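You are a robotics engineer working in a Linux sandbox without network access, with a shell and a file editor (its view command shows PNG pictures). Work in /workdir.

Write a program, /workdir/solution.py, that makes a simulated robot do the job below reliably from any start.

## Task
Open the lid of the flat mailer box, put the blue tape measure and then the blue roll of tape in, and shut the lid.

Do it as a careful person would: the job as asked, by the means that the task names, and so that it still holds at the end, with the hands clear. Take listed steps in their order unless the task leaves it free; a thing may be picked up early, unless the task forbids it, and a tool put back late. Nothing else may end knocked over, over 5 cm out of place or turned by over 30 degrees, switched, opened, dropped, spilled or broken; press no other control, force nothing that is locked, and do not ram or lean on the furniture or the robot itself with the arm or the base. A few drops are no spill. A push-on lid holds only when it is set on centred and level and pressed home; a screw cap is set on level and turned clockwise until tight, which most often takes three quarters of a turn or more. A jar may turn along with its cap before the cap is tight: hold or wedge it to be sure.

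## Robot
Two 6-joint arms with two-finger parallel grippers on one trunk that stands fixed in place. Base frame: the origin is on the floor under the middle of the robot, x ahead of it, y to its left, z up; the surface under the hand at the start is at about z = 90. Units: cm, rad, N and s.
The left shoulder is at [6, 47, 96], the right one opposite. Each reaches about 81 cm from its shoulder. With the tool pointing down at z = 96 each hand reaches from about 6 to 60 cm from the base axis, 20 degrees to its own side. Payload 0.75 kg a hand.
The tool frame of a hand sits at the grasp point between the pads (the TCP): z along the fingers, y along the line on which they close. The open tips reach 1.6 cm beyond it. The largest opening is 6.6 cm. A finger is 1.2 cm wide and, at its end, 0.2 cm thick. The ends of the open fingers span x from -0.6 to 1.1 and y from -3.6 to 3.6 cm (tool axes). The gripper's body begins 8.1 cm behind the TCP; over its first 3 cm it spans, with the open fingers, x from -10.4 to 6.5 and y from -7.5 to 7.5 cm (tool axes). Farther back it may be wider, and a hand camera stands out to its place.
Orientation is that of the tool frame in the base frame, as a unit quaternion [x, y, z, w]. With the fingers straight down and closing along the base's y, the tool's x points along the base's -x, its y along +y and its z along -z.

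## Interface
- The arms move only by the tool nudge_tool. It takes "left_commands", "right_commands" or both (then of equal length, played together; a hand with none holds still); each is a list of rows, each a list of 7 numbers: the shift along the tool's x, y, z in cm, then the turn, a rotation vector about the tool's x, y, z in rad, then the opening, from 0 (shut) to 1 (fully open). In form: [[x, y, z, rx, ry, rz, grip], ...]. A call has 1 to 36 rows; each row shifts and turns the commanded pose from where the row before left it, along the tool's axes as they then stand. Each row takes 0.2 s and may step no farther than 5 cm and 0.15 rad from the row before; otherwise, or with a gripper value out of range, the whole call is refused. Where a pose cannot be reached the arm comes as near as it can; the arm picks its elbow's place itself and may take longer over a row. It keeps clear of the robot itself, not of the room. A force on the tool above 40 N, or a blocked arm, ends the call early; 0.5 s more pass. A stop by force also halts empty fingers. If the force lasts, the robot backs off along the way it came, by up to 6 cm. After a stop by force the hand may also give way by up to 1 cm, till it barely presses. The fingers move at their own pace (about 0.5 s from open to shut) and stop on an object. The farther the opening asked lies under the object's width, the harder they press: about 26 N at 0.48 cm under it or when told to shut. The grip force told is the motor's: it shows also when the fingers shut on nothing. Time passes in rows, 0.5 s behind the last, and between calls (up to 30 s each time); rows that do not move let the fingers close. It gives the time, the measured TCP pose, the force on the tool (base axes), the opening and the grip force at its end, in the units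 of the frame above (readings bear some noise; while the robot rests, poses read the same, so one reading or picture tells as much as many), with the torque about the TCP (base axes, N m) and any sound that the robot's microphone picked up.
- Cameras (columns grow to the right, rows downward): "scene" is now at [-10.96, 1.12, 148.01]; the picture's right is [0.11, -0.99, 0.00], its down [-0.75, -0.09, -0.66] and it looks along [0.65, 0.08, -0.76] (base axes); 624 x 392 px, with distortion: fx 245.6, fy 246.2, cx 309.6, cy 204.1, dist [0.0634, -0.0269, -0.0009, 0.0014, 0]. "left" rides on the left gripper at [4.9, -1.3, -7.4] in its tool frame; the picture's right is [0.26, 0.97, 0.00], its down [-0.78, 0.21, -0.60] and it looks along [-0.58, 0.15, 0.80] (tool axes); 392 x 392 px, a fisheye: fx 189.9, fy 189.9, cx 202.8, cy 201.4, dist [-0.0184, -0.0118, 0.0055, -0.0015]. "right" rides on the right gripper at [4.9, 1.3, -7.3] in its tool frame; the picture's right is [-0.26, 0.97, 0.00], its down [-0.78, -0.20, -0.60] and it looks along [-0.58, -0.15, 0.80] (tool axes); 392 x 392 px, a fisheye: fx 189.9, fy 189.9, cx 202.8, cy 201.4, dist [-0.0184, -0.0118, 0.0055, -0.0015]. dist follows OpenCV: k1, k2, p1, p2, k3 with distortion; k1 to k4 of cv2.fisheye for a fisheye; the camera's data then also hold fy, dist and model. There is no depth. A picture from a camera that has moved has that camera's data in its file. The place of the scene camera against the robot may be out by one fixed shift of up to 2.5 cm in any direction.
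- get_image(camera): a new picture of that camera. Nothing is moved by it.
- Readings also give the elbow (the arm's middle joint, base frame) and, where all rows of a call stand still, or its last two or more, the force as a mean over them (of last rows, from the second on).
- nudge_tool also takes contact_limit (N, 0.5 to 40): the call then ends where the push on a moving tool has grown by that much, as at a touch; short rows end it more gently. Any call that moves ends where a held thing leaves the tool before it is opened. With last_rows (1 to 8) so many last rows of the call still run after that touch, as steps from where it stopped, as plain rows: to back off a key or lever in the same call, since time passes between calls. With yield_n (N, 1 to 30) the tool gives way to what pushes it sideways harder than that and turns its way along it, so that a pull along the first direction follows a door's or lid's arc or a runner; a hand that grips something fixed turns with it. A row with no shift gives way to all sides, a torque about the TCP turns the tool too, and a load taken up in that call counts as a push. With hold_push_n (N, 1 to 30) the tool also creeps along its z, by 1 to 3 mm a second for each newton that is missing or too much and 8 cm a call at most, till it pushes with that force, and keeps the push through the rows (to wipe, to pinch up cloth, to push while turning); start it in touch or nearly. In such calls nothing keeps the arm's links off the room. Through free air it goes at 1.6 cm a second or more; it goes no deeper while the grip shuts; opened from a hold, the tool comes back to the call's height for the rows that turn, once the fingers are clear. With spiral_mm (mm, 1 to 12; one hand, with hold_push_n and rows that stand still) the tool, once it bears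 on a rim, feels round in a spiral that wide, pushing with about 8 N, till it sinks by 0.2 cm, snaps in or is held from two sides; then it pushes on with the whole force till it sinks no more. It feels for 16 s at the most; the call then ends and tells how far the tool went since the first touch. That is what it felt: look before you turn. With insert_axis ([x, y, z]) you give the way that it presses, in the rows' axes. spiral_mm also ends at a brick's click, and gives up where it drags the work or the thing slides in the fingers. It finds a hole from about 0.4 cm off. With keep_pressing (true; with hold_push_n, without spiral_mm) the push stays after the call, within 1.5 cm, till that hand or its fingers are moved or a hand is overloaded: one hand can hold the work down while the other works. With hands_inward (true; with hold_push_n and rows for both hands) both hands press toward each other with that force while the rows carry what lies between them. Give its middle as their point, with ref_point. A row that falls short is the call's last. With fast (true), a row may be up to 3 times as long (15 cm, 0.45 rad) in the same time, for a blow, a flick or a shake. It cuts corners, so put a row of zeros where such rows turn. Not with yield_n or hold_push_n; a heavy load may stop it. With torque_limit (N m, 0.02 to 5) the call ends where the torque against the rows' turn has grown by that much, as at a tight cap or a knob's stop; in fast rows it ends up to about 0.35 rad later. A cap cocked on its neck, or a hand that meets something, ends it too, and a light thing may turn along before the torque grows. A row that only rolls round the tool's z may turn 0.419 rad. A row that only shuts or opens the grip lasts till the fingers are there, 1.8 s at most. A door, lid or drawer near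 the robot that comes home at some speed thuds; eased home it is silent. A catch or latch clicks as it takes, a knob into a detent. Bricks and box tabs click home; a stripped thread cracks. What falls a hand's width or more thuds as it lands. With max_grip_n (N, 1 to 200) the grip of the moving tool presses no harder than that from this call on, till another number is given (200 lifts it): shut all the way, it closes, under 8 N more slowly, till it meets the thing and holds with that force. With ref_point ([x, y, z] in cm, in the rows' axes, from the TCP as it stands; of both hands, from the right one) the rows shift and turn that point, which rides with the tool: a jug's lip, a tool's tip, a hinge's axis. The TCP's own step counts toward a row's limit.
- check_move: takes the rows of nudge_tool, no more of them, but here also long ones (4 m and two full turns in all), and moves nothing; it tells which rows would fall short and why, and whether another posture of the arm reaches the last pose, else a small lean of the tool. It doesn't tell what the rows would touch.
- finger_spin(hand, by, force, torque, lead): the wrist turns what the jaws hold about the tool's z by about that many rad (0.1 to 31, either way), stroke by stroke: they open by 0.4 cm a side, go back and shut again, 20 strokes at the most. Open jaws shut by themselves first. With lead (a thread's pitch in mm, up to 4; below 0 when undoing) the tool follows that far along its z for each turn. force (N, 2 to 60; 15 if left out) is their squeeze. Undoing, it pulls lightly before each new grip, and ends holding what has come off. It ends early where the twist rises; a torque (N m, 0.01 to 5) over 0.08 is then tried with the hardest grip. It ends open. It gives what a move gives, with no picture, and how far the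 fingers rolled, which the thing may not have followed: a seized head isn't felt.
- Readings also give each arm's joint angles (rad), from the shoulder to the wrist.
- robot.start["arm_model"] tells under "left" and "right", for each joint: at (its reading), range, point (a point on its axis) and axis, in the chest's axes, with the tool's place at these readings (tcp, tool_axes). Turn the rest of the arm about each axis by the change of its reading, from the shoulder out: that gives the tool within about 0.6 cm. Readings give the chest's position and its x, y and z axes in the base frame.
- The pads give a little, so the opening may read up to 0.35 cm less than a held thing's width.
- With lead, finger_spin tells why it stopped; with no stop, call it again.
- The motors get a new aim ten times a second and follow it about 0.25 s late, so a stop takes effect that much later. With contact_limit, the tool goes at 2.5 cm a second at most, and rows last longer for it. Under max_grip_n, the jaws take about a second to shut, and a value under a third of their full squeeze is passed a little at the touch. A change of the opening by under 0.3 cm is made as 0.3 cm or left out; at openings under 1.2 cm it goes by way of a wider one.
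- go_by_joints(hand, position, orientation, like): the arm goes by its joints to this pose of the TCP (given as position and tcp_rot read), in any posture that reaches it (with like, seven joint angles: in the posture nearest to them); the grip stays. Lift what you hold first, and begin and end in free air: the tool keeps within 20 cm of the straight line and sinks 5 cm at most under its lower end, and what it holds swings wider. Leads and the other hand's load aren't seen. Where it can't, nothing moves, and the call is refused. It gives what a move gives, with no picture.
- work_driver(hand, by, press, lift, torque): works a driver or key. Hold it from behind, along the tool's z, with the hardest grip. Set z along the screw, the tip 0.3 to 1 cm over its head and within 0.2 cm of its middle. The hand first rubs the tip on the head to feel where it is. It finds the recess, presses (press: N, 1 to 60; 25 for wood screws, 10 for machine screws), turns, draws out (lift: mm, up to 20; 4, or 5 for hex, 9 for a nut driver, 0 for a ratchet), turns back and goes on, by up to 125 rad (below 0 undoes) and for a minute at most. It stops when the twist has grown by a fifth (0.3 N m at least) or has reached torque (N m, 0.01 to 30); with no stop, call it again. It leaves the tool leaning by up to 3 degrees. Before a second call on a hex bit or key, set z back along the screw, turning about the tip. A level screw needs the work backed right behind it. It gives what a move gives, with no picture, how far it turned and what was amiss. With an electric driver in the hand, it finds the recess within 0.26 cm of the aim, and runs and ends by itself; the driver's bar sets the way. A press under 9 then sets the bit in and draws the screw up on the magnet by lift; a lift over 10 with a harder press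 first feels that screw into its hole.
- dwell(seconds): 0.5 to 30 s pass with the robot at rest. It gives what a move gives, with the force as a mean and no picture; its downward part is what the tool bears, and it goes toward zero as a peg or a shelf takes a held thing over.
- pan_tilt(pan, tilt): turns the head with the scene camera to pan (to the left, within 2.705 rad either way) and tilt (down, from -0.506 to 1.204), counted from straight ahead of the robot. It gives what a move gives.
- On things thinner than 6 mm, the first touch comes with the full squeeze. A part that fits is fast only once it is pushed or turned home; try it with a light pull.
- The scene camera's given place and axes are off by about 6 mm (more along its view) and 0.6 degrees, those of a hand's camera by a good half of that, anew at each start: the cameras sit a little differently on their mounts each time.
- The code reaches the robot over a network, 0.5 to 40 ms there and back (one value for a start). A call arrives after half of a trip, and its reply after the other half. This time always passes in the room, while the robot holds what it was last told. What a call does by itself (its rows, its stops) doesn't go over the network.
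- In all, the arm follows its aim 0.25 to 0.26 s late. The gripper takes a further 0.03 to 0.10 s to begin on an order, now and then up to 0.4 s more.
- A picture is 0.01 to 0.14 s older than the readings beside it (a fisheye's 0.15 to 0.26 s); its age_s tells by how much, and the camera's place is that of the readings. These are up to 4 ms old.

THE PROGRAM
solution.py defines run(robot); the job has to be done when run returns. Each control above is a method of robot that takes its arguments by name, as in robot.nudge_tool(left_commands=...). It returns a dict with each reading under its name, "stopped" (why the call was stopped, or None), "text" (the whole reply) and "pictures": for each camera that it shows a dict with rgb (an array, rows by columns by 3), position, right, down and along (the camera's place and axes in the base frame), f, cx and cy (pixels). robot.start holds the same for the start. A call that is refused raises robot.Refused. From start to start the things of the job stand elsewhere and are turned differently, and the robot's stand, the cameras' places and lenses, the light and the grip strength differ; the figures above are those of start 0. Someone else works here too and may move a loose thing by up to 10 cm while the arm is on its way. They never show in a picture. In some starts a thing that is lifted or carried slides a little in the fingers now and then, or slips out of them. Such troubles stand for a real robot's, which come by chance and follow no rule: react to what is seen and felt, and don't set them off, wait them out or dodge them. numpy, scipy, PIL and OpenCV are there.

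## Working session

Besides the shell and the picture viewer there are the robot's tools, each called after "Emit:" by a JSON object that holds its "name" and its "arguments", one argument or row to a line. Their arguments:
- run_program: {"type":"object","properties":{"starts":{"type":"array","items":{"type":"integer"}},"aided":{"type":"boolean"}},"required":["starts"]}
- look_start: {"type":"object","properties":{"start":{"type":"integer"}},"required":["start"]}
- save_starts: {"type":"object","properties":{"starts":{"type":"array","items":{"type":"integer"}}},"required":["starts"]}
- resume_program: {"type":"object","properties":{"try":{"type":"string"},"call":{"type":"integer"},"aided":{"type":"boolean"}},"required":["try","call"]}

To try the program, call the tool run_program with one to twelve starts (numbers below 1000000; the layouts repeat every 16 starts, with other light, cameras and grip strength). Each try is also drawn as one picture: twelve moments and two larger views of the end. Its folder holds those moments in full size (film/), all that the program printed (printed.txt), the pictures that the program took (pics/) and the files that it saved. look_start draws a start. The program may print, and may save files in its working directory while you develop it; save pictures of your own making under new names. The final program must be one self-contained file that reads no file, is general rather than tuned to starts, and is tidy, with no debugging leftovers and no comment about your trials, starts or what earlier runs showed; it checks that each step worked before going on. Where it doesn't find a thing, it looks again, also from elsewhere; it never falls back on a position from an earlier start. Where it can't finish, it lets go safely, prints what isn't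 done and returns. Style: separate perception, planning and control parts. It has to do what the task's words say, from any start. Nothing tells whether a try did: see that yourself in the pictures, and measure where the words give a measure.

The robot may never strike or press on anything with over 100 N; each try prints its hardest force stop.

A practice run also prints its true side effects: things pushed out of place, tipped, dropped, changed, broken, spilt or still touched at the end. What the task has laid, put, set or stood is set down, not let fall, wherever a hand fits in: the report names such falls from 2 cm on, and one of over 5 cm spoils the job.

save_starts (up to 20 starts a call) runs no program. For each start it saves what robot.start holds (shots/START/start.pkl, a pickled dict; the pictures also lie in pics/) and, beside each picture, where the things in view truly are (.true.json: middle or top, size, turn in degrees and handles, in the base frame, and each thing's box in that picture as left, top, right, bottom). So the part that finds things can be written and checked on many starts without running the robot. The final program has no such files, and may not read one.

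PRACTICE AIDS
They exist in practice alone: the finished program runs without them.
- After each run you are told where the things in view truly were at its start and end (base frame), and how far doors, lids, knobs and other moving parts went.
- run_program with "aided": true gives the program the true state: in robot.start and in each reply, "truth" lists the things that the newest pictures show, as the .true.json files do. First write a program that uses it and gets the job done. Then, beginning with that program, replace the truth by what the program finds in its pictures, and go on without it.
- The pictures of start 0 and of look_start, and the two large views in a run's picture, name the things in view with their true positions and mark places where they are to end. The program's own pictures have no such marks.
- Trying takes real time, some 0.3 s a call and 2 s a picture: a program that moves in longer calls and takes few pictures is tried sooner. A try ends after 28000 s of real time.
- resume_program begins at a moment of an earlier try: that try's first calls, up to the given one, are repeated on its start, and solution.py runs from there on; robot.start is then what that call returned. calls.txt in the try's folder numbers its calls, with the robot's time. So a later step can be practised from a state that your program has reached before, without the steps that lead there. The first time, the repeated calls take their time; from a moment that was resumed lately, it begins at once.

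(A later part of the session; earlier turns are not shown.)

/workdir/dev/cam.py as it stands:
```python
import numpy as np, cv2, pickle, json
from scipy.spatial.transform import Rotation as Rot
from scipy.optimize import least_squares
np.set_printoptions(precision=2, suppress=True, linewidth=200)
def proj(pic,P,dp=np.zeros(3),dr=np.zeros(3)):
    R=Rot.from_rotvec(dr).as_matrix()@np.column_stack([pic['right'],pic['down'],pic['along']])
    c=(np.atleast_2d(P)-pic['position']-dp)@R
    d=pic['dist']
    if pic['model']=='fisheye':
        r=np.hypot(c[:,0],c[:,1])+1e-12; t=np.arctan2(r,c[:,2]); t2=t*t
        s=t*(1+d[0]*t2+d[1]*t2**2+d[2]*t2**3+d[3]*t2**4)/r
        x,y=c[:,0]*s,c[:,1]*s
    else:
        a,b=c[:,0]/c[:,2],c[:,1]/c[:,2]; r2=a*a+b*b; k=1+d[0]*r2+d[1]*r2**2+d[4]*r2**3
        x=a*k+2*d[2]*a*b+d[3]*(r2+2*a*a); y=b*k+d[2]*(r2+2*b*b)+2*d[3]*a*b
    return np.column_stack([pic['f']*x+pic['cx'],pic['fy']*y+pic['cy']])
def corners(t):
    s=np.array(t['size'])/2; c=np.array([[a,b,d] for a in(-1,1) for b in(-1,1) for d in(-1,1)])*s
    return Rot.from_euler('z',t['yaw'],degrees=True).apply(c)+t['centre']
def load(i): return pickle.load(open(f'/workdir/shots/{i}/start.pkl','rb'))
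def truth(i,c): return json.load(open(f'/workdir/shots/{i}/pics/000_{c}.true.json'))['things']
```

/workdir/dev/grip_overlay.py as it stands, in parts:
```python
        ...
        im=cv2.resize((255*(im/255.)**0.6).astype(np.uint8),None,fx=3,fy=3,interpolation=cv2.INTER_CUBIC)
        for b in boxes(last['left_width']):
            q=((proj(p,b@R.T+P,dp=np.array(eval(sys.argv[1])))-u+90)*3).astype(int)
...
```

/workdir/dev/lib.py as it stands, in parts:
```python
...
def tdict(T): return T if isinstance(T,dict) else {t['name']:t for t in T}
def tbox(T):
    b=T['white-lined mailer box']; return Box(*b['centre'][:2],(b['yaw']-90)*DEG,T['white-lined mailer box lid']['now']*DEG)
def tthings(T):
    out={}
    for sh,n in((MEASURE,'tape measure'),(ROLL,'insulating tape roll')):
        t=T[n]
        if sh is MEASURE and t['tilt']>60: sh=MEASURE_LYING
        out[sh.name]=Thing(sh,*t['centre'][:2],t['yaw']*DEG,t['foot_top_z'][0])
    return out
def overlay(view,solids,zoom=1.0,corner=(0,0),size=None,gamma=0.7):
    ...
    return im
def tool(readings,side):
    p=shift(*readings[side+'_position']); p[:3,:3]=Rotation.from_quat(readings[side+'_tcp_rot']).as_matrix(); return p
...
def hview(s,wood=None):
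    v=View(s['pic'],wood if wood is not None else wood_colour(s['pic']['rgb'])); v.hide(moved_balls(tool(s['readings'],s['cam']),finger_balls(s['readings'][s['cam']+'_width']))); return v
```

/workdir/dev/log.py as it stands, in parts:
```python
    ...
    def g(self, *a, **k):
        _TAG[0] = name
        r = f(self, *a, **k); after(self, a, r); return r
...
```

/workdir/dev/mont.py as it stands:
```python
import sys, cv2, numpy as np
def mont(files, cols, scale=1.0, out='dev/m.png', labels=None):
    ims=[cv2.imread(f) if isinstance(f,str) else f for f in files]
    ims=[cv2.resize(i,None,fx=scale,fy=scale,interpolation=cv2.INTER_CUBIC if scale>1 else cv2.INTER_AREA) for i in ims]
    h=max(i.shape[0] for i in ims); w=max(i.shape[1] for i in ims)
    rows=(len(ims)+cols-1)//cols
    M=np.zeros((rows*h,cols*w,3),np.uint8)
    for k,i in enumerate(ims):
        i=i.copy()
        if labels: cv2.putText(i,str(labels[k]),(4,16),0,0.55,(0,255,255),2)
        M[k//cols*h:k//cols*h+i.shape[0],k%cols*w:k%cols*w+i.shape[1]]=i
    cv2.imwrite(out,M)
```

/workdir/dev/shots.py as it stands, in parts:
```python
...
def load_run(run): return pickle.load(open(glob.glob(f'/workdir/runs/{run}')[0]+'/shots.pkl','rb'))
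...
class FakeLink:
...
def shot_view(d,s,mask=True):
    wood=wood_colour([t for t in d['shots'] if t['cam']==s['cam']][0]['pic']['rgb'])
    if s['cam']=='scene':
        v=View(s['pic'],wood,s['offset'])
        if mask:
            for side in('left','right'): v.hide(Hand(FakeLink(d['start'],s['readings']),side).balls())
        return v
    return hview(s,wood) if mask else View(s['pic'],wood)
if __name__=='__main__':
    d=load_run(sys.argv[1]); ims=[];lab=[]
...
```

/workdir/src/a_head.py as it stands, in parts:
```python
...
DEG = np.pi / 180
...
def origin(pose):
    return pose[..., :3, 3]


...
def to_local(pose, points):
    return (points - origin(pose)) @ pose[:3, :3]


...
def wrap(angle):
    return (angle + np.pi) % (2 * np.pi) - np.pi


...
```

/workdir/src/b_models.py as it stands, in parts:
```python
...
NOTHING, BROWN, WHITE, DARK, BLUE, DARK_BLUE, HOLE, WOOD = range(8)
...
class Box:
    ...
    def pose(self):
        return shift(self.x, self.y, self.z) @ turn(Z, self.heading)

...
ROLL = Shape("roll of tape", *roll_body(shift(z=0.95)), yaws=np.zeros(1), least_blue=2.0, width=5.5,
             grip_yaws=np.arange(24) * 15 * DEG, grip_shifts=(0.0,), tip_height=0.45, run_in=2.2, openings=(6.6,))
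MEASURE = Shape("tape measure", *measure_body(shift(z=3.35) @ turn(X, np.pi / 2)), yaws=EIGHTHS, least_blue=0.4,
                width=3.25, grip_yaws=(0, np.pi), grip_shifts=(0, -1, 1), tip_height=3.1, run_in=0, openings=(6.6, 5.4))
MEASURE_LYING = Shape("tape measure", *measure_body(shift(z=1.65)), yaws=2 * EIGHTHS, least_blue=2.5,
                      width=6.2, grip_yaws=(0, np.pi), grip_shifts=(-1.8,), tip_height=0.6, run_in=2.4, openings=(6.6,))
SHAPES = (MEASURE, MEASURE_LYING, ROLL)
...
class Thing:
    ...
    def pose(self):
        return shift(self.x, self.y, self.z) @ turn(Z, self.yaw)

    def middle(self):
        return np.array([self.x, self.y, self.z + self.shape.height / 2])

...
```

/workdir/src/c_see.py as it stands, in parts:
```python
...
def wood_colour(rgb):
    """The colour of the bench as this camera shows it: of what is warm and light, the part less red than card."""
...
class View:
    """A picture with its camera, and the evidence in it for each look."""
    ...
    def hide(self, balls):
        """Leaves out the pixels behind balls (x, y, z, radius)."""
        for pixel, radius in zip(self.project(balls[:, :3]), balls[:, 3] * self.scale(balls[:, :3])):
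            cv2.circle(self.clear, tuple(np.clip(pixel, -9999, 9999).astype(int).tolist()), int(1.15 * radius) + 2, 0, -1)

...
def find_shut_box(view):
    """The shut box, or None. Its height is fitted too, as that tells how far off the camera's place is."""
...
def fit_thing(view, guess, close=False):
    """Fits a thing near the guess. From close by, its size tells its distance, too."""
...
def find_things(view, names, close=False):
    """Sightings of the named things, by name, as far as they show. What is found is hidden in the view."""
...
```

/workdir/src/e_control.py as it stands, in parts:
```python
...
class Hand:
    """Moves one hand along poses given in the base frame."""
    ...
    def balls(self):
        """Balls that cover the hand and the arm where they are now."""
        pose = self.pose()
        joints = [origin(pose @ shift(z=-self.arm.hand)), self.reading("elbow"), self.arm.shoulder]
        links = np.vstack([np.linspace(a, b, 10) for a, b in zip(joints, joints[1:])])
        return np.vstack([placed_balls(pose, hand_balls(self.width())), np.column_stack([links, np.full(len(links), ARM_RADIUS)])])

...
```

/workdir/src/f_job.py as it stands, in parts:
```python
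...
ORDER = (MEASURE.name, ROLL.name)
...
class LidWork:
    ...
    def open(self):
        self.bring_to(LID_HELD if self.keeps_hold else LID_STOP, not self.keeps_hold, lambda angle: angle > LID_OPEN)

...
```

View /workdir/dev/m0.png

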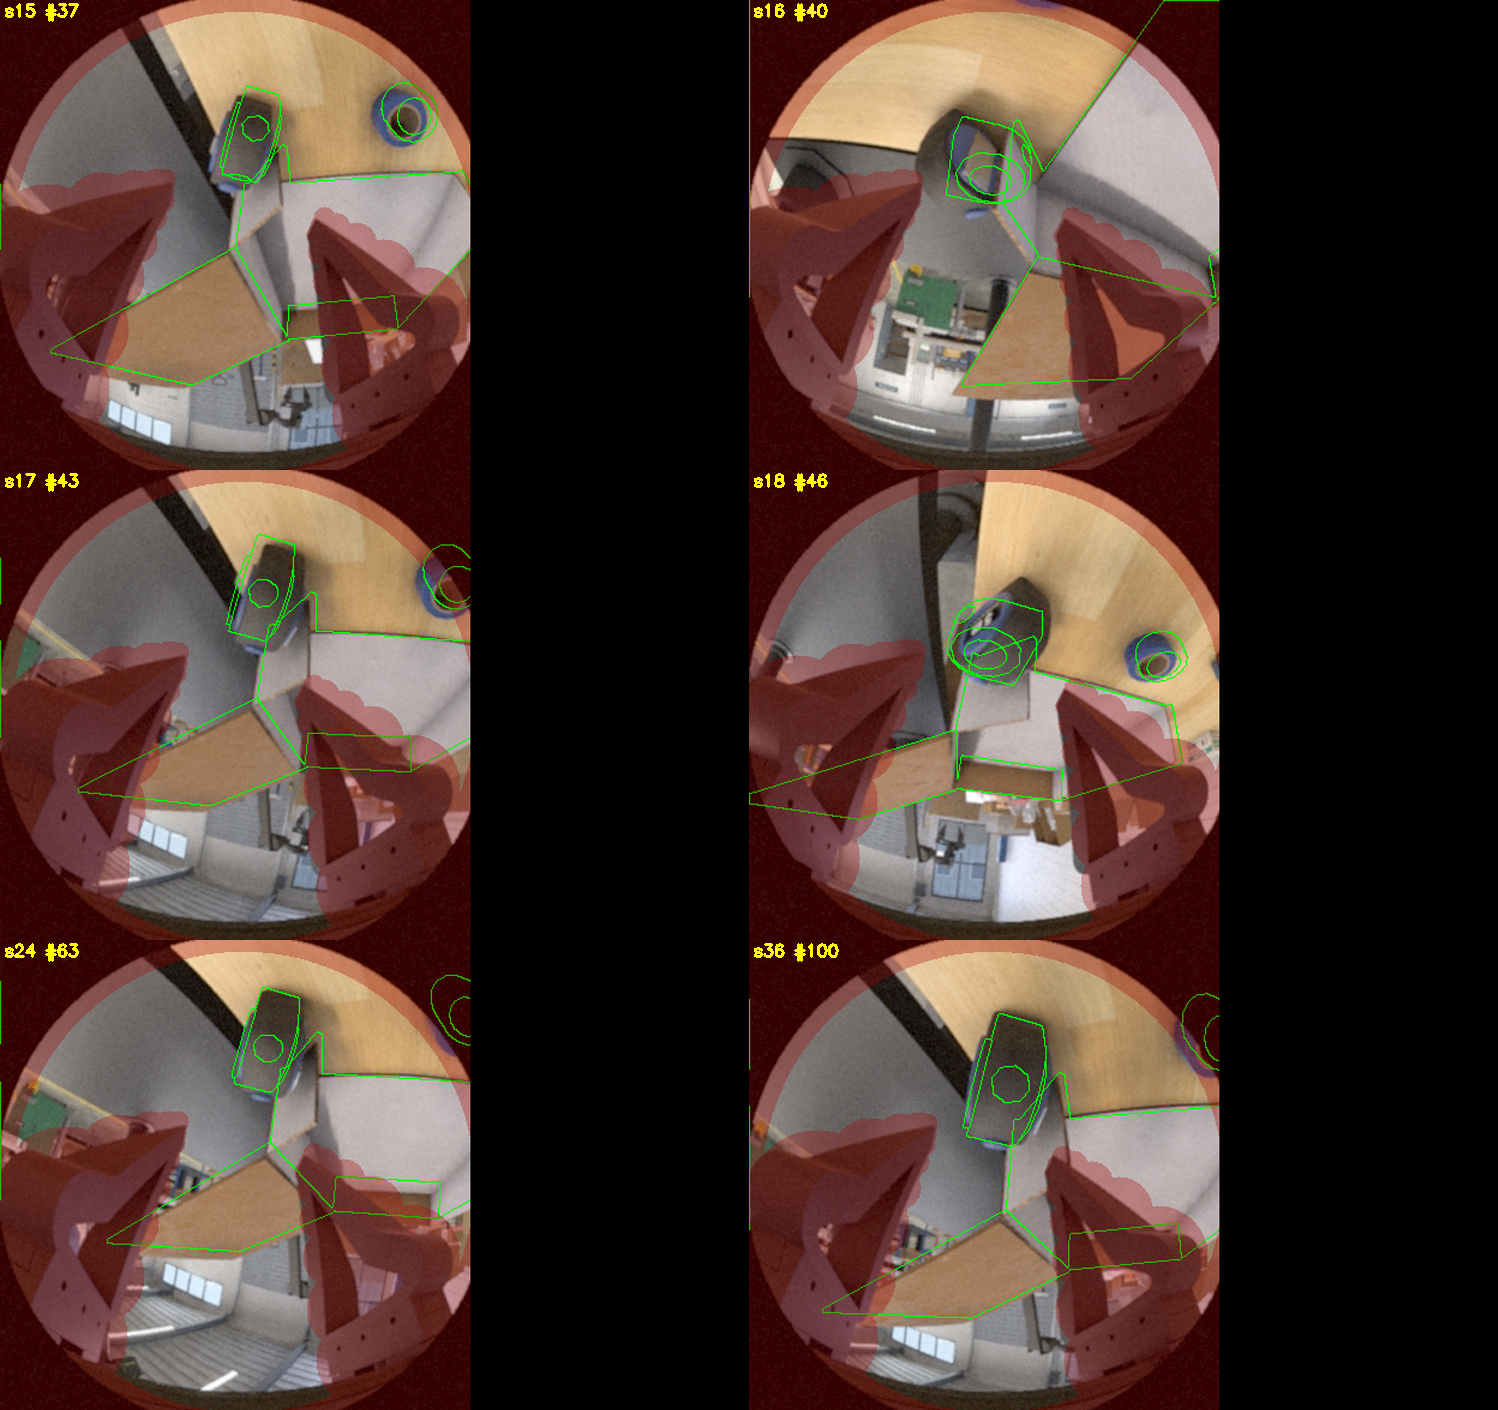

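```bash
cd /workdir/dev; cat > t_amb.py <<'EOF'
from shots import *
d=load_run(sys.argv[1])
for i in map(int,sys.argv[2:]):
    s=d['shots'][i]; T=tthings(s['truth'])[MEASURE.name]
    out=[]
    for sh in (MEASURE,MEASURE_LYING):
        v=shot_view(d,s); g=fit_thing(v,Thing(sh,T.x,T.y,T.yaw),True)
        out.append('%5.1f ag %.2f sight %.2f blue %.1f d %s'%(g.score,g.agreement,g.in_sight,g.blue_area,np.array([g.thing.x-T.x,g.thing.y-T.y,g.thing.z-T.z,((g.thing.yaw-T.yaw)/DEG+90)%180-90]).round(1)))
    print(i,'L' if T.shape is MEASURE_LYING else 'S',*out,sep=' | ')
EOF
python t_amb.py 009_start12 15 16 17 18 21 22 23 24 27 28 35 36 37 40 41 45 46 48
cat > t_ev.py <<'EOF'
from shots import *
d=load_run(sys.argv[1]); ims=[];lab=[]
for i in map(int,sys.argv[2:]):
    s=d['shots'][i]; v=shot_view(d,s)
    ims.append(overlay(v,[],2.0,(100,40),(392,392))); lab.append(f's{i}')
    for look in (DARK,BLUE):
        e=((v.evidence[look]+1)*127*v.clear).astype(np.uint8)[40:236,100:296]; ims.append(cv2.cvtColor(cv2.resize(e,(392,392)),cv2.COLOR_GRAY2BGR)); lab.append(str(look))
mont(ims,3,1.0,'/workdir/dev/m0.png',lab)
EOF
python t_ev.py 009_start12 15 16 36
```

```text
15 | S |  11.3 ag 0.80 sight 1.00 blue 1.4 d [-0.8 -0.1  0.2 -2.4] |  11.7 ag 0.76 sight 1.00 blue 2.6 d [ -1.6  -1.7   0.2 -50.6]
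16 | S |  12.1 ag 0.65 sight 1.00 blue 3.6 d [-0.7  0.2  0.2  2.6] |   9.4 ag 0.55 sight 0.99 blue 3.4 d [-1.9  0.6 -0.   2.8]
17 | S |  11.5 ag 0.83 sight 1.00 blue 0.8 d [-0.7 -0.5  0.3 -8.7] |  11.0 ag 0.70 sight 1.00 blue 1.7 d [ -1.   -1.6   0.1 -44.2]
18 | S |  18.7 ag 0.94 sight 1.00 blue 4.2 d [-0.5 -0.2  0.1 -1.3] |  13.4 ag 0.82 sight 1.00 blue 5.1 d [-0.5 -2.5 -0.1 31.5]
21 | S |  10.5 ag 0.76 sight 1.00 blue 1.3 d [-0.8 -0.1  0.2 -2.9] |  12.0 ag 0.76 sight 1.00 blue 2.8 d [ -1.7  -1.6   0.4 -50.9]
22 | S |  12.6 ag 0.71 sight 1.00 blue 3.6 d [-0.6  0.3  0.2  3.2] |  10.0 ag 0.53 sight 1.00 blue 3.5 d [-1.8  0.7  0.1 13.7]
23 | S |  11.1 ag 0.71 sight 1.00 blue 1.8 d [-0.9 -0.1  0.2 -9. ] |  10.0 ag 0.67 sight 1.00 blue 2.8 d [ -1.6  -2.6   0.2 -46.4]
24 | S |   9.8 ag 0.69 sight 1.00 blue 0.6 d [ 0.4 -1.4  0.2 23.8] |   9.8 ag 0.70 sight 1.00 blue 1.4 d [ -1.5  -1.6   0.2 -50.9]
27 | S |  11.1 ag 0.83 sight 1.00 blue 1.4 d [-0.9 -0.   0.2 -4.3] |  12.3 ag 0.76 sight 1.00 blue 2.7 d [-1.8 -1.3  0.3 26.9]
28 | S |  20.1 ag 0.99 sight 1.00 blue 4.8 d [-0.4 -0.2 -0.1 -2.5] |  14.3 ag 0.87 sight 1.00 blue 5.6 d [-0.4 -2.5  0.1 32.5]
35 | S |  12.5 ag 0.81 sight 1.00 blue 1.8 d [-0.8 -0.2  0.3 -8.4] |  10.8 ag 0.69 sight 1.00 blue 2.9 d [-1.3 -2.5  0.2 28.1]
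36 | S |  11.4 ag 0.84 sight 1.00 blue 0.9 d [-0.5  0.   0.3 -3.7] |  11.9 ag 0.75 sight 1.00 blue 1.8 d [ -1.   -1.    0.1 -39.7]
37 | S |  13.2 ag 0.79 sight 1.00 blue 3.5 d [-0.8  0.4  0.1 -1.7] |  10.2 ag 0.59 sight 1.00 blue 3.5 d [-1.9  0.4  0.2 16. ]
40 | S |  11.9 ag 0.83 sight 1.00 blue 1.3 d [-0.8 -0.   0.2 -2. ] |  11.8 ag 0.76 sight 1.00 blue 2.6 d [ -1.6  -1.7   0.3 -50.8]
41 | S |  12.5 ag 0.85 sight 1.00 blue 1.6 d [-0.6  0.1  0.3 -4.1] |  10.7 ag 0.70 sight 1.00 blue 1.7 d [ -1.   -1.    0.1 -39.3]
45 | S |  16.2 ag 0.82 sight 1.00 blue 1.3 d [-0.4  0.1  0.1 -0.8] |   7.5 ag 0.42 sight 1.00 blue 0.5 d [-3.8 -0.8  0.1 66.2]
46 | S |  18.7 ag 0.87 sight 1.00 blue 2.1 d [-0.3  0.1  0.2  0.2] |   8.6 ag 0.34 sight 1.00 blue 1.8 d [ 1.1 -0.6 -0.2 36.4]
48 | S |  16.8 ag 0.91 sight 1.00 blue 2.3 d [ 0.   0.8  0.2 -0.4] |   9.4 ag 0.40 sight 1.00 blue 2.7 d [  0.6   0.6  -0.4 -41.8]
```

View /workdir/dev/m0.png

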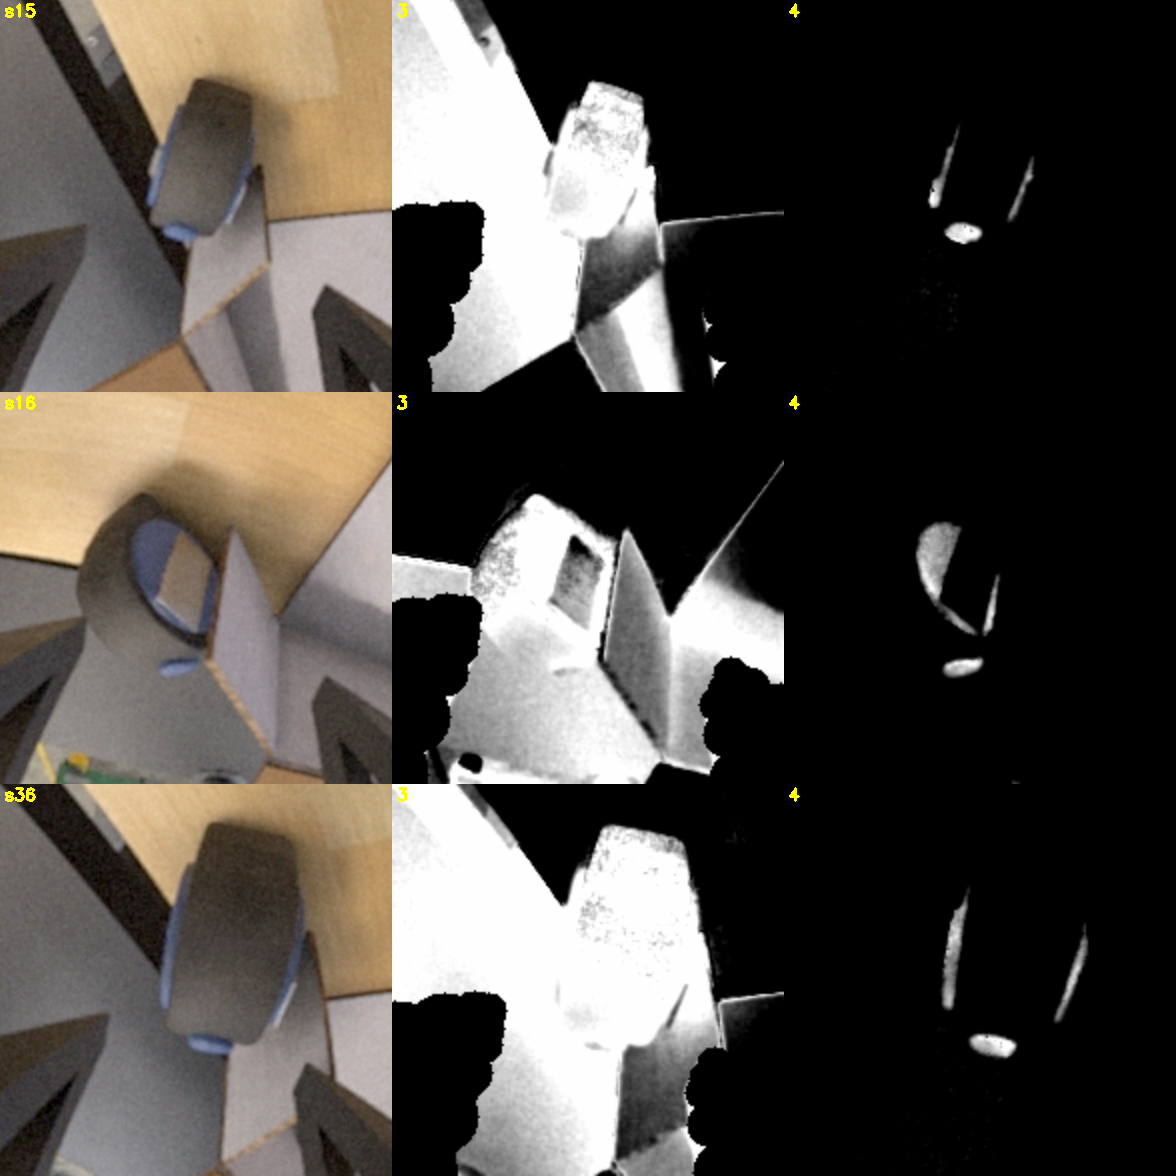

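```bash
cd /workdir/dev; cat data.py; ls /workdir/runs; ls /workdir/runs/*/shots.pkl
```

```text
import sys; sys.path.insert(0,'/workdir/dev')
from cam import *
from mont import *
import glob,os
def run_shots(run): return pickle.load(open(f'/workdir/runs/{run}/shots.pkl','rb'))
RUNS=['004_start1','004_start8','005_start17','005_start12','005_start3']
002_start0
003_start8
004_start1
004_start8
005_start12
005_start14
005_start17
005_start3
006_start0
006_start1
007_start12
007_start2
007_start3
007_start8
009_start12
009_start2
009_start8
/workdir/runs/004_start1/shots.pkl
/workdir/runs/004_start8/shots.pkl
/workdir/runs/005_start12/shots.pkl
/workdir/runs/005_start14/shots.pkl
/workdir/runs/005_start17/shots.pkl
/workdir/runs/005_start3/shots.pkl
/workdir/runs/006_start0/shots.pkl
/workdir/runs/006_start1/shots.pkl
/workdir/runs/007_start12/shots.pkl
/workdir/runs/007_start2/shots.pkl
/workdir/runs/007_start3/shots.pkl
/workdir/runs/007_start8/shots.pkl
/workdir/runs/009_start12/shots.pkl
/workdir/runs/009_start2/shots.pkl
/workdir/runs/009_start8/shots.pkl
```

```bash
cd /workdir/dev; cat > mkbench.py <<'EOF'
"""Collects hand views of things at rest from all aided runs into bench.pkl"""
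from lib import *
import os
out=[]
for p in sorted(glob.glob('/workdir/runs/*/shots.pkl')):
    d=pickle.load(open(p,'rb')); shots=d['shots'] if isinstance(d,dict) else d
    L=[(i,s) for i,s in enumerate(shots) if s['cam']=='left']
    if not L: continue
    wood=wood_colour(L[0][1]['pic']['rgb']); last=[]
    for i,s in L:
        T=tdict(s['truth'])
        if 'tape measure' not in T or 'insulating tape roll' not in T: continue
        th=tthings(T); P=tool(s['readings'],'left')
        for name,t in th.items():
            loc=to_local(P,t.middle())
            if t.z<91 and s['readings']['left_width']>5.2 and 3.0<loc[2]<17 and np.hypot(*loc[:2])<6.5:
                key=np.append(origin(P),t.middle())
                if any(np.abs(key-k).max()<0.35 for k in last): continue
                last.append(key)
                out.append(dict(run=p.split('/')[-2],i=i,pic=s['pic'],cam='left',readings=s['readings'],wood=wood,name=name,true={k:(SHAPES.index(v.shape),v.x,v.y,v.yaw,v.z) for k,v in th.items()},box=vars(tbox(T))))
pickle.dump(out,open('bench.pkl','wb'))
import collections
print(len(out),collections.Counter((o['run'],o['true'][o['name']][0]) for o in out))
EOF
python mkbench.py
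```

```text
85 Counter({('009_start12', 0): 14, ('007_start3', 0): 8, ('006_start0', 0): 6, ('004_start1', 2): 4, ('006_start0', 2): 4, ('007_start3', 2): 4, ('007_start8', 0): 4, ('009_start2', 0): 4, ('004_start8', 2): 3, ('005_start17', 2): 3, ('006_start1', 0): 3, ('006_start1', 2): 3, ('007_start8', 2): 3, ('009_start12', 2): 3, ('009_start2', 2): 3, ('004_start1', 0): 2, ('004_start8', 0): 2, ('005_start12', 1): 2, ('005_start17', 0): 2, ('005_start3', 0): 2, ('005_start3', 2): 2, ('009_start8', 0): 2, ('009_start8', 2): 2})
```

```bash
cd /workdir/dev; cat > t_bench.py <<'EOF'
"""Fits on the benchmark hand views, for variants of the evidence."""
from lib import *
import lib, multiprocessing as mp
B=pickle.load(open('bench.pkl','rb'))
base=lib.classify
def variant(kb,kd,c=0.3):
    def f(rgb,wood):
        e=base(rgb,wood); blue=(e[BLUE]+1)/2; dark=(e[DARK]+1)/2
        e[DARK_BLUE]=2*(dark+kb*blue-c)-1; e[DARK]=2*(dark-kd*blue)-1
        return e
    return f
def one(a):
    k,var=a; b=B[k]
    if var: lib.classify=variant(*var)
    v=hview(b,b['wood']); t=b['true'][b['name']]; T=Thing(SHAPES[t[0]],*t[1:]); rng=np.random.default_rng(k)
    g=replace(T,x=T.x+rng.normal()*.6,y=T.y+rng.normal()*.6,yaw=T.yaw+rng.normal()*.1)
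    s=fit_thing(v,g,True)
    wrong=0
    if T.shape is not ROLL:
        o=MEASURE if T.shape is MEASURE_LYING else MEASURE_LYING
        w=fit_thing(v,replace(g,shape=o),True); w=max(w,fit_thing(v,w.thing,True),key=lambda s:s.score); wrong=w.score
    d=to_local(T.pose(),origin(s.thing.pose()))
    return [t[0],*d,0 if T.shape is ROLL else ((s.thing.yaw-T.yaw)/DEG+90)%180-90,s.score,s.agreement,wrong/s.score]
if __name__=='__main__':
    for var in eval(sys.argv[1]):
        with mp.Pool(2) as p: R=np.array(p.map(one,[(k,var) for k in range(len(B))]))
        print('variant',var)
        for sh in range(3):
            r=R[R[:,0]==sh]; print(' shape',sh,len(r),'rms',np.sqrt((r[:,1:5]**2).mean(0)),'max',np.abs(r[:,1:5]).max(0),'score min %.1f agree min %.2f wrong max %.2f p90 %.2f'%(r[:,5].min(),r[:,6].min(),r[:,7].max(),np.percentile(r[:,7],90)))
        if len(sys.argv)>2:
            for b,r in zip(B,R):
                if np.abs(r[1:4]).max()>0.9 or abs(r[4])>7 or r[7]>0.85 or r[5]<12: print('   ',b['run'],b['i'],r)
EOF
time python t_bench.py "[None,(2,1),(3,1),(3,2),(4,2,0.4)]"
```

```text
variant None
 shape 0 49 rms [0.59 0.42 0.28 5.23] max [ 1.46  1.16  0.69 23.6 ] score min 10.4 agree min 0.60 wrong max 1.22 p90 0.97
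 shape 1 2 rms [0.27 0.06 0.27 1.42] max [0.28 0.08 0.29 1.69] score min 29.8 agree min 1.28 wrong max 0.65 p90 0.63
 shape 2 34 rms [0.43 0.44 0.28 0.  ] max [0.93 0.91 0.52 0.  ] score min 11.4 agree min 1.15 wrong max 0.00 p90 0.00
variant (2, 1)
 shape 0 49 rms [0.51 0.38 0.32 3.43] max [1.44 1.04 0.85 9.35] score min 11.8 agree min 0.74 wrong max 1.16 p90 0.96
 shape 1 2 rms [0.2  0.05 0.23 0.86] max [0.22 0.07 0.31 0.97] score min 47.7 agree min 1.86 wrong max 0.73 p90 0.70
 shape 2 34 rms [0.43 0.45 0.32 0.  ] max [0.88 0.94 0.74 0.  ] score min 19.4 agree min 1.65 wrong max 0.00 p90 0.00
variant (3, 1)
 shape 0 49 rms [0.5  0.41 0.39 3.38] max [1.48 1.16 0.85 7.08] score min 12.2 agree min 0.77 wrong max 1.23 p90 0.96
 shape 1 2 rms [0.19 0.06 0.24 2.29] max [0.19 0.08 0.29 2.66] score min 61.4 agree min 2.46 wrong max 0.77 p90 0.74
 shape 2 34 rms [0.43 0.47 0.34 0.  ] max [0.87 1.03 0.82 0.  ] score min 27.5 agree min 2.15 wrong max 0.00 p90 0.00
variant (3, 2)
 shape 0 49 rms [0.51 0.38 0.39 3.3 ] max [1.48 1.08 0.82 7.  ] score min 13.0 agree min 0.74 wrong max 1.15 p90 0.94
 shape 1 2 rms [0.14 0.05 0.29 2.18] max [0.15 0.07 0.4  2.9 ] score min 66.2 agree min 2.44 wrong max 0.74 p90 0.72
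 shape 2 34 rms [0.43 0.47 0.34 0.  ] max [0.87 1.03 0.82 0.  ] score min 27.5 agree min 2.15 wrong max 0.00 p90 0.00
variant (4, 2, 0.4)
 shape 0 49 rms [0.55 0.39 0.4  3.46] max [1.47 1.05 0.82 7.87] score min 13.3 agree min 0.76 wrong max 1.20 p90 0.90
 shape 1 2 rms [0.16 0.05 0.28 1.47] max [0.17 0.07 0.37 2.06] score min 79.7 agree min 2.96 wrong max 0.78 p90 0.75
 shape 2 34 rms [0.43 0.5  0.36 0.  ] max [0.85 1.35 0.87 0.  ] score min 35.4 agree min 2.56 wrong max 0.00 p90 0.00
real	2m54.559s
user	5m32.591s
sys	0m2.859s
```

```bash
cd /workdir/dev; python - <<'EOF'
s=open('t_bench.py').read()
s=s.replace("""def variant(kb,kd,c=0.3):""","""def variant(kb,kd,wd=1.0,c=0.3):""").replace("2*(dark+kb*blue-c)-1","2*(wd*dark+kb*blue-c)-1")
s=s.replace("B=pickle.load(open('bench.pkl','rb'))","B=pickle.load(open('bench.pkl','rb'))\nimport os\nif os.environ.get('M'): B=[b for b in B if b['name']==MEASURE.name]")
s=s.replace("            r=R[R[:,0]==sh]; print(","            r=R[R[:,0]==sh]\n            if len(r): print(")
open('t_bench.py','w').write(s)
EOF
time M=1 python t_bench.py "[(1.5,1,0.5,0),(2,1,0.3,0),(2,1.5,0.5,0.1),(1.5,1,0.0,-0.2)]"; cat t_start.py
```

```text
variant (1.5, 1, 0.5, 0)
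 shape 0 49 rms [0.54 0.4  0.26 3.67] max [1.37 1.12 0.69 7.64] score min 10.3 agree min 0.62 wrong max 1.04 p90 0.90
 shape 1 2 rms [0.17 0.05 0.24 2.  ] max [0.17 0.07 0.31 2.57] score min 40.5 agree min 1.41 wrong max 0.63 p90 0.61
variant (2, 1, 0.3, 0)
 shape 0 49 rms [0.56 0.41 0.28 3.61] max [1.45 1.2  0.76 7.39] score min 9.9 agree min 0.58 wrong max 1.09 p90 0.90
 shape 1 2 rms [0.19 0.06 0.24 1.91] max [0.2  0.08 0.3  2.6 ] score min 46.2 agree min 1.56 wrong max 0.65 p90 0.63
variant (2, 1.5, 0.5, 0.1)
 shape 0 49 rms [0.5  0.38 0.32 3.39] max [1.4  1.04 0.81 8.33] score min 10.8 agree min 0.59 wrong max 1.04 p90 0.84
 shape 1 2 rms [0.19 0.06 0.29 0.39] max [0.21 0.09 0.33 0.54] score min 49.8 agree min 1.63 wrong max 0.66 p90 0.64
variant (1.5, 1, 0.0, -0.2)
 shape 0 49 rms [0.61 0.4  0.22 3.55] max [1.43 1.21 0.62 8.25] score min 9.2 agree min 0.45 wrong max 0.99 p90 0.82
 shape 1 2 rms [0.19 0.05 0.25 2.29] max [0.19 0.07 0.31 3.18] score min 36.8 agree min 1.18 wrong max 0.62 p90 0.60
"""Box and things in the saved start pictures."""
from shots import *
import time
ims=[];lab=[]
for i in map(int,sys.argv[1:]):
    st=load(i); T=tdict(truth(i,'scene')); tb=tbox(T); pic=st['pictures']['scene']; wood=wood_colour(pic['rgb'])
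    def mk(off):
        v=View(pic,wood,off)
        for side in('left','right'): v.hide(Hand(FakeLink(st,st),side).balls())
        return v
    v=mk(0); b=find_shut_box(v)
    if b is None: print(i,'NO BOX',wood); continue
    off=np.array([tb.x-b.x,tb.y-b.y,90-b.z]); w=box_window(v,b)
    print(i,wood,'off',off,'hd %.1f'%(wrap(b.heading-tb.heading)/DEG),'ag %.2f'%w.agreement(b)[0],'flip %.1f'%(w.score(b)-w.score(refine_box(w,replace(b,heading=b.heading+np.pi),True))),end=' ')
    v=mk(off); F=find_things(v,ORDER); tt=tthings(T)
    for n,th in tt.items():
        if n in F:
            s=F[n]; f=s.thing
            print(n[:4],'L' if f.shape is MEASURE_LYING else '',np.array([f.x-th.x,f.y-th.y]),'%.0f'%(wrap(2*(f.yaw-th.yaw))/2/DEG if th.shape is MEASURE else 0),np.array([s.score,s.agreement,s.blue_area]).round(1),end=' ')
        else: print(n,'MISSING',end=' ')
    print(flush=True)
real	2m21.679s
user	4m26.372s
sys	0m1.582s
```

```bash
cd /workdir/dev; cat > t_scene.py <<'EOF'
"""find_things on the saved start pictures, for variants of the evidence."""
from shots import *
import lib, multiprocessing as mp, os
from t_bench import variant
def mk(st,off):
    pic=st['pictures']['scene']; v=View(pic,wood_colour(pic['rgb']),off)
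    for side in('left','right'): v.hide(Hand(FakeLink(st,st),side).balls())
    return v
def offset(i):
    st=load(i); tb=tbox(tdict(truth(i,'scene'))); b=find_shut_box(mk(st,0)); return np.array([tb.x-b.x,tb.y-b.y,90-b.z])
N=sorted(int(p.split('/')[-1]) for p in glob.glob('/workdir/shots/*') if p.split('/')[-1].isdigit())
OFF=pickle.load(open('off.pkl','rb')) if os.path.exists('off.pkl') else {}
def one(a):
    i,var=a
    if var: lib.classify=variant(*var)
    F=find_things(mk(load(i),OFF[i]),ORDER); out=[]
    for n,th in tthings(tdict(truth(i,'scene'))).items():
        if n in F:
            s=F[n]; f=s.thing
            out.append([f.shape is th.shape,f.x-th.x,f.y-th.y,wrap(2*(f.yaw-th.yaw))/2/DEG if th.shape is MEASURE else 0,s.score,s.agreement,s.blue_area])
        else: out.append([np.nan]*7)
    return out
if __name__=='__main__':
    new=[i for i in N if i not in OFF]
    with mp.Pool(2) as p: OFF.update(zip(new,p.map(offset,new)))
    pickle.dump(OFF,open('off.pkl','wb'))
    for var in eval(sys.argv[1]):
        with mp.Pool(2) as p: R=np.array(p.map(one,[(i,var) for i in N]),float)
        print('variant',var)
        for k in range(2):
            r=R[:,k]; ok=r[:,0]==1
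            print(' ',ORDER[k],'missing',[N[j] for j in np.flatnonzero(np.isnan(r[:,0]))],'wrong',[N[j] for j in np.flatnonzero(r[:,0]==0)],'rms',np.sqrt((r[ok,1:4]**2).mean(0)),'max',np.abs(r[ok,1:4]).max(0),'min',r[ok,4:].min(0))
EOF
time python t_scene.py "[None,(2,1.5,0.5,0.1),(2,1,0.8,0.2),(1.5,1,0.5,0)]"
```

```text
variant None
  tape measure missing [] wrong [] rms [0.4  0.38 2.74] max [0.96 0.85 8.28] min [13.95  0.44  0.45]
  roll of tape missing [] wrong [] rms [0.33 0.24 0.  ] max [1.05 0.47 0.  ] min [10.4   0.83  1.83]
variant (2, 1.5, 0.5, 0.1)
  tape measure missing [] wrong [] rms [1.04 0.57 4.16] max [ 4.28  2.01 20.45] min [12.46  0.48  0.47]
  roll of tape missing [] wrong [] rms [0.31 0.25 0.  ] max [1.   0.58 0.  ] min [10.57  0.89  2.19]
variant (2, 1, 0.8, 0.2)
  tape measure missing [] wrong [] rms [0.82 0.46 4.92] max [ 4.32  1.68 27.41] min [14.72  0.61  0.45]
  roll of tape missing [] wrong [] rms [0.32 0.24 0.  ] max [1.05 0.56 0.  ] min [12.67  1.04  2.14]
variant (1.5, 1, 0.5, 0)
  tape measure missing [] wrong [] rms [0.81 0.46 5.46] max [ 4.18  1.67 25.98] min [13.37  0.44  0.46]
  roll of tape missing [5] wrong [] rms [0.32 0.25 0.  ] max [1.05 0.56 0.  ] min [10.34  0.91  2.58]
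real	4m44.607s
user	8m54.436s
sys	0m1.877s
```

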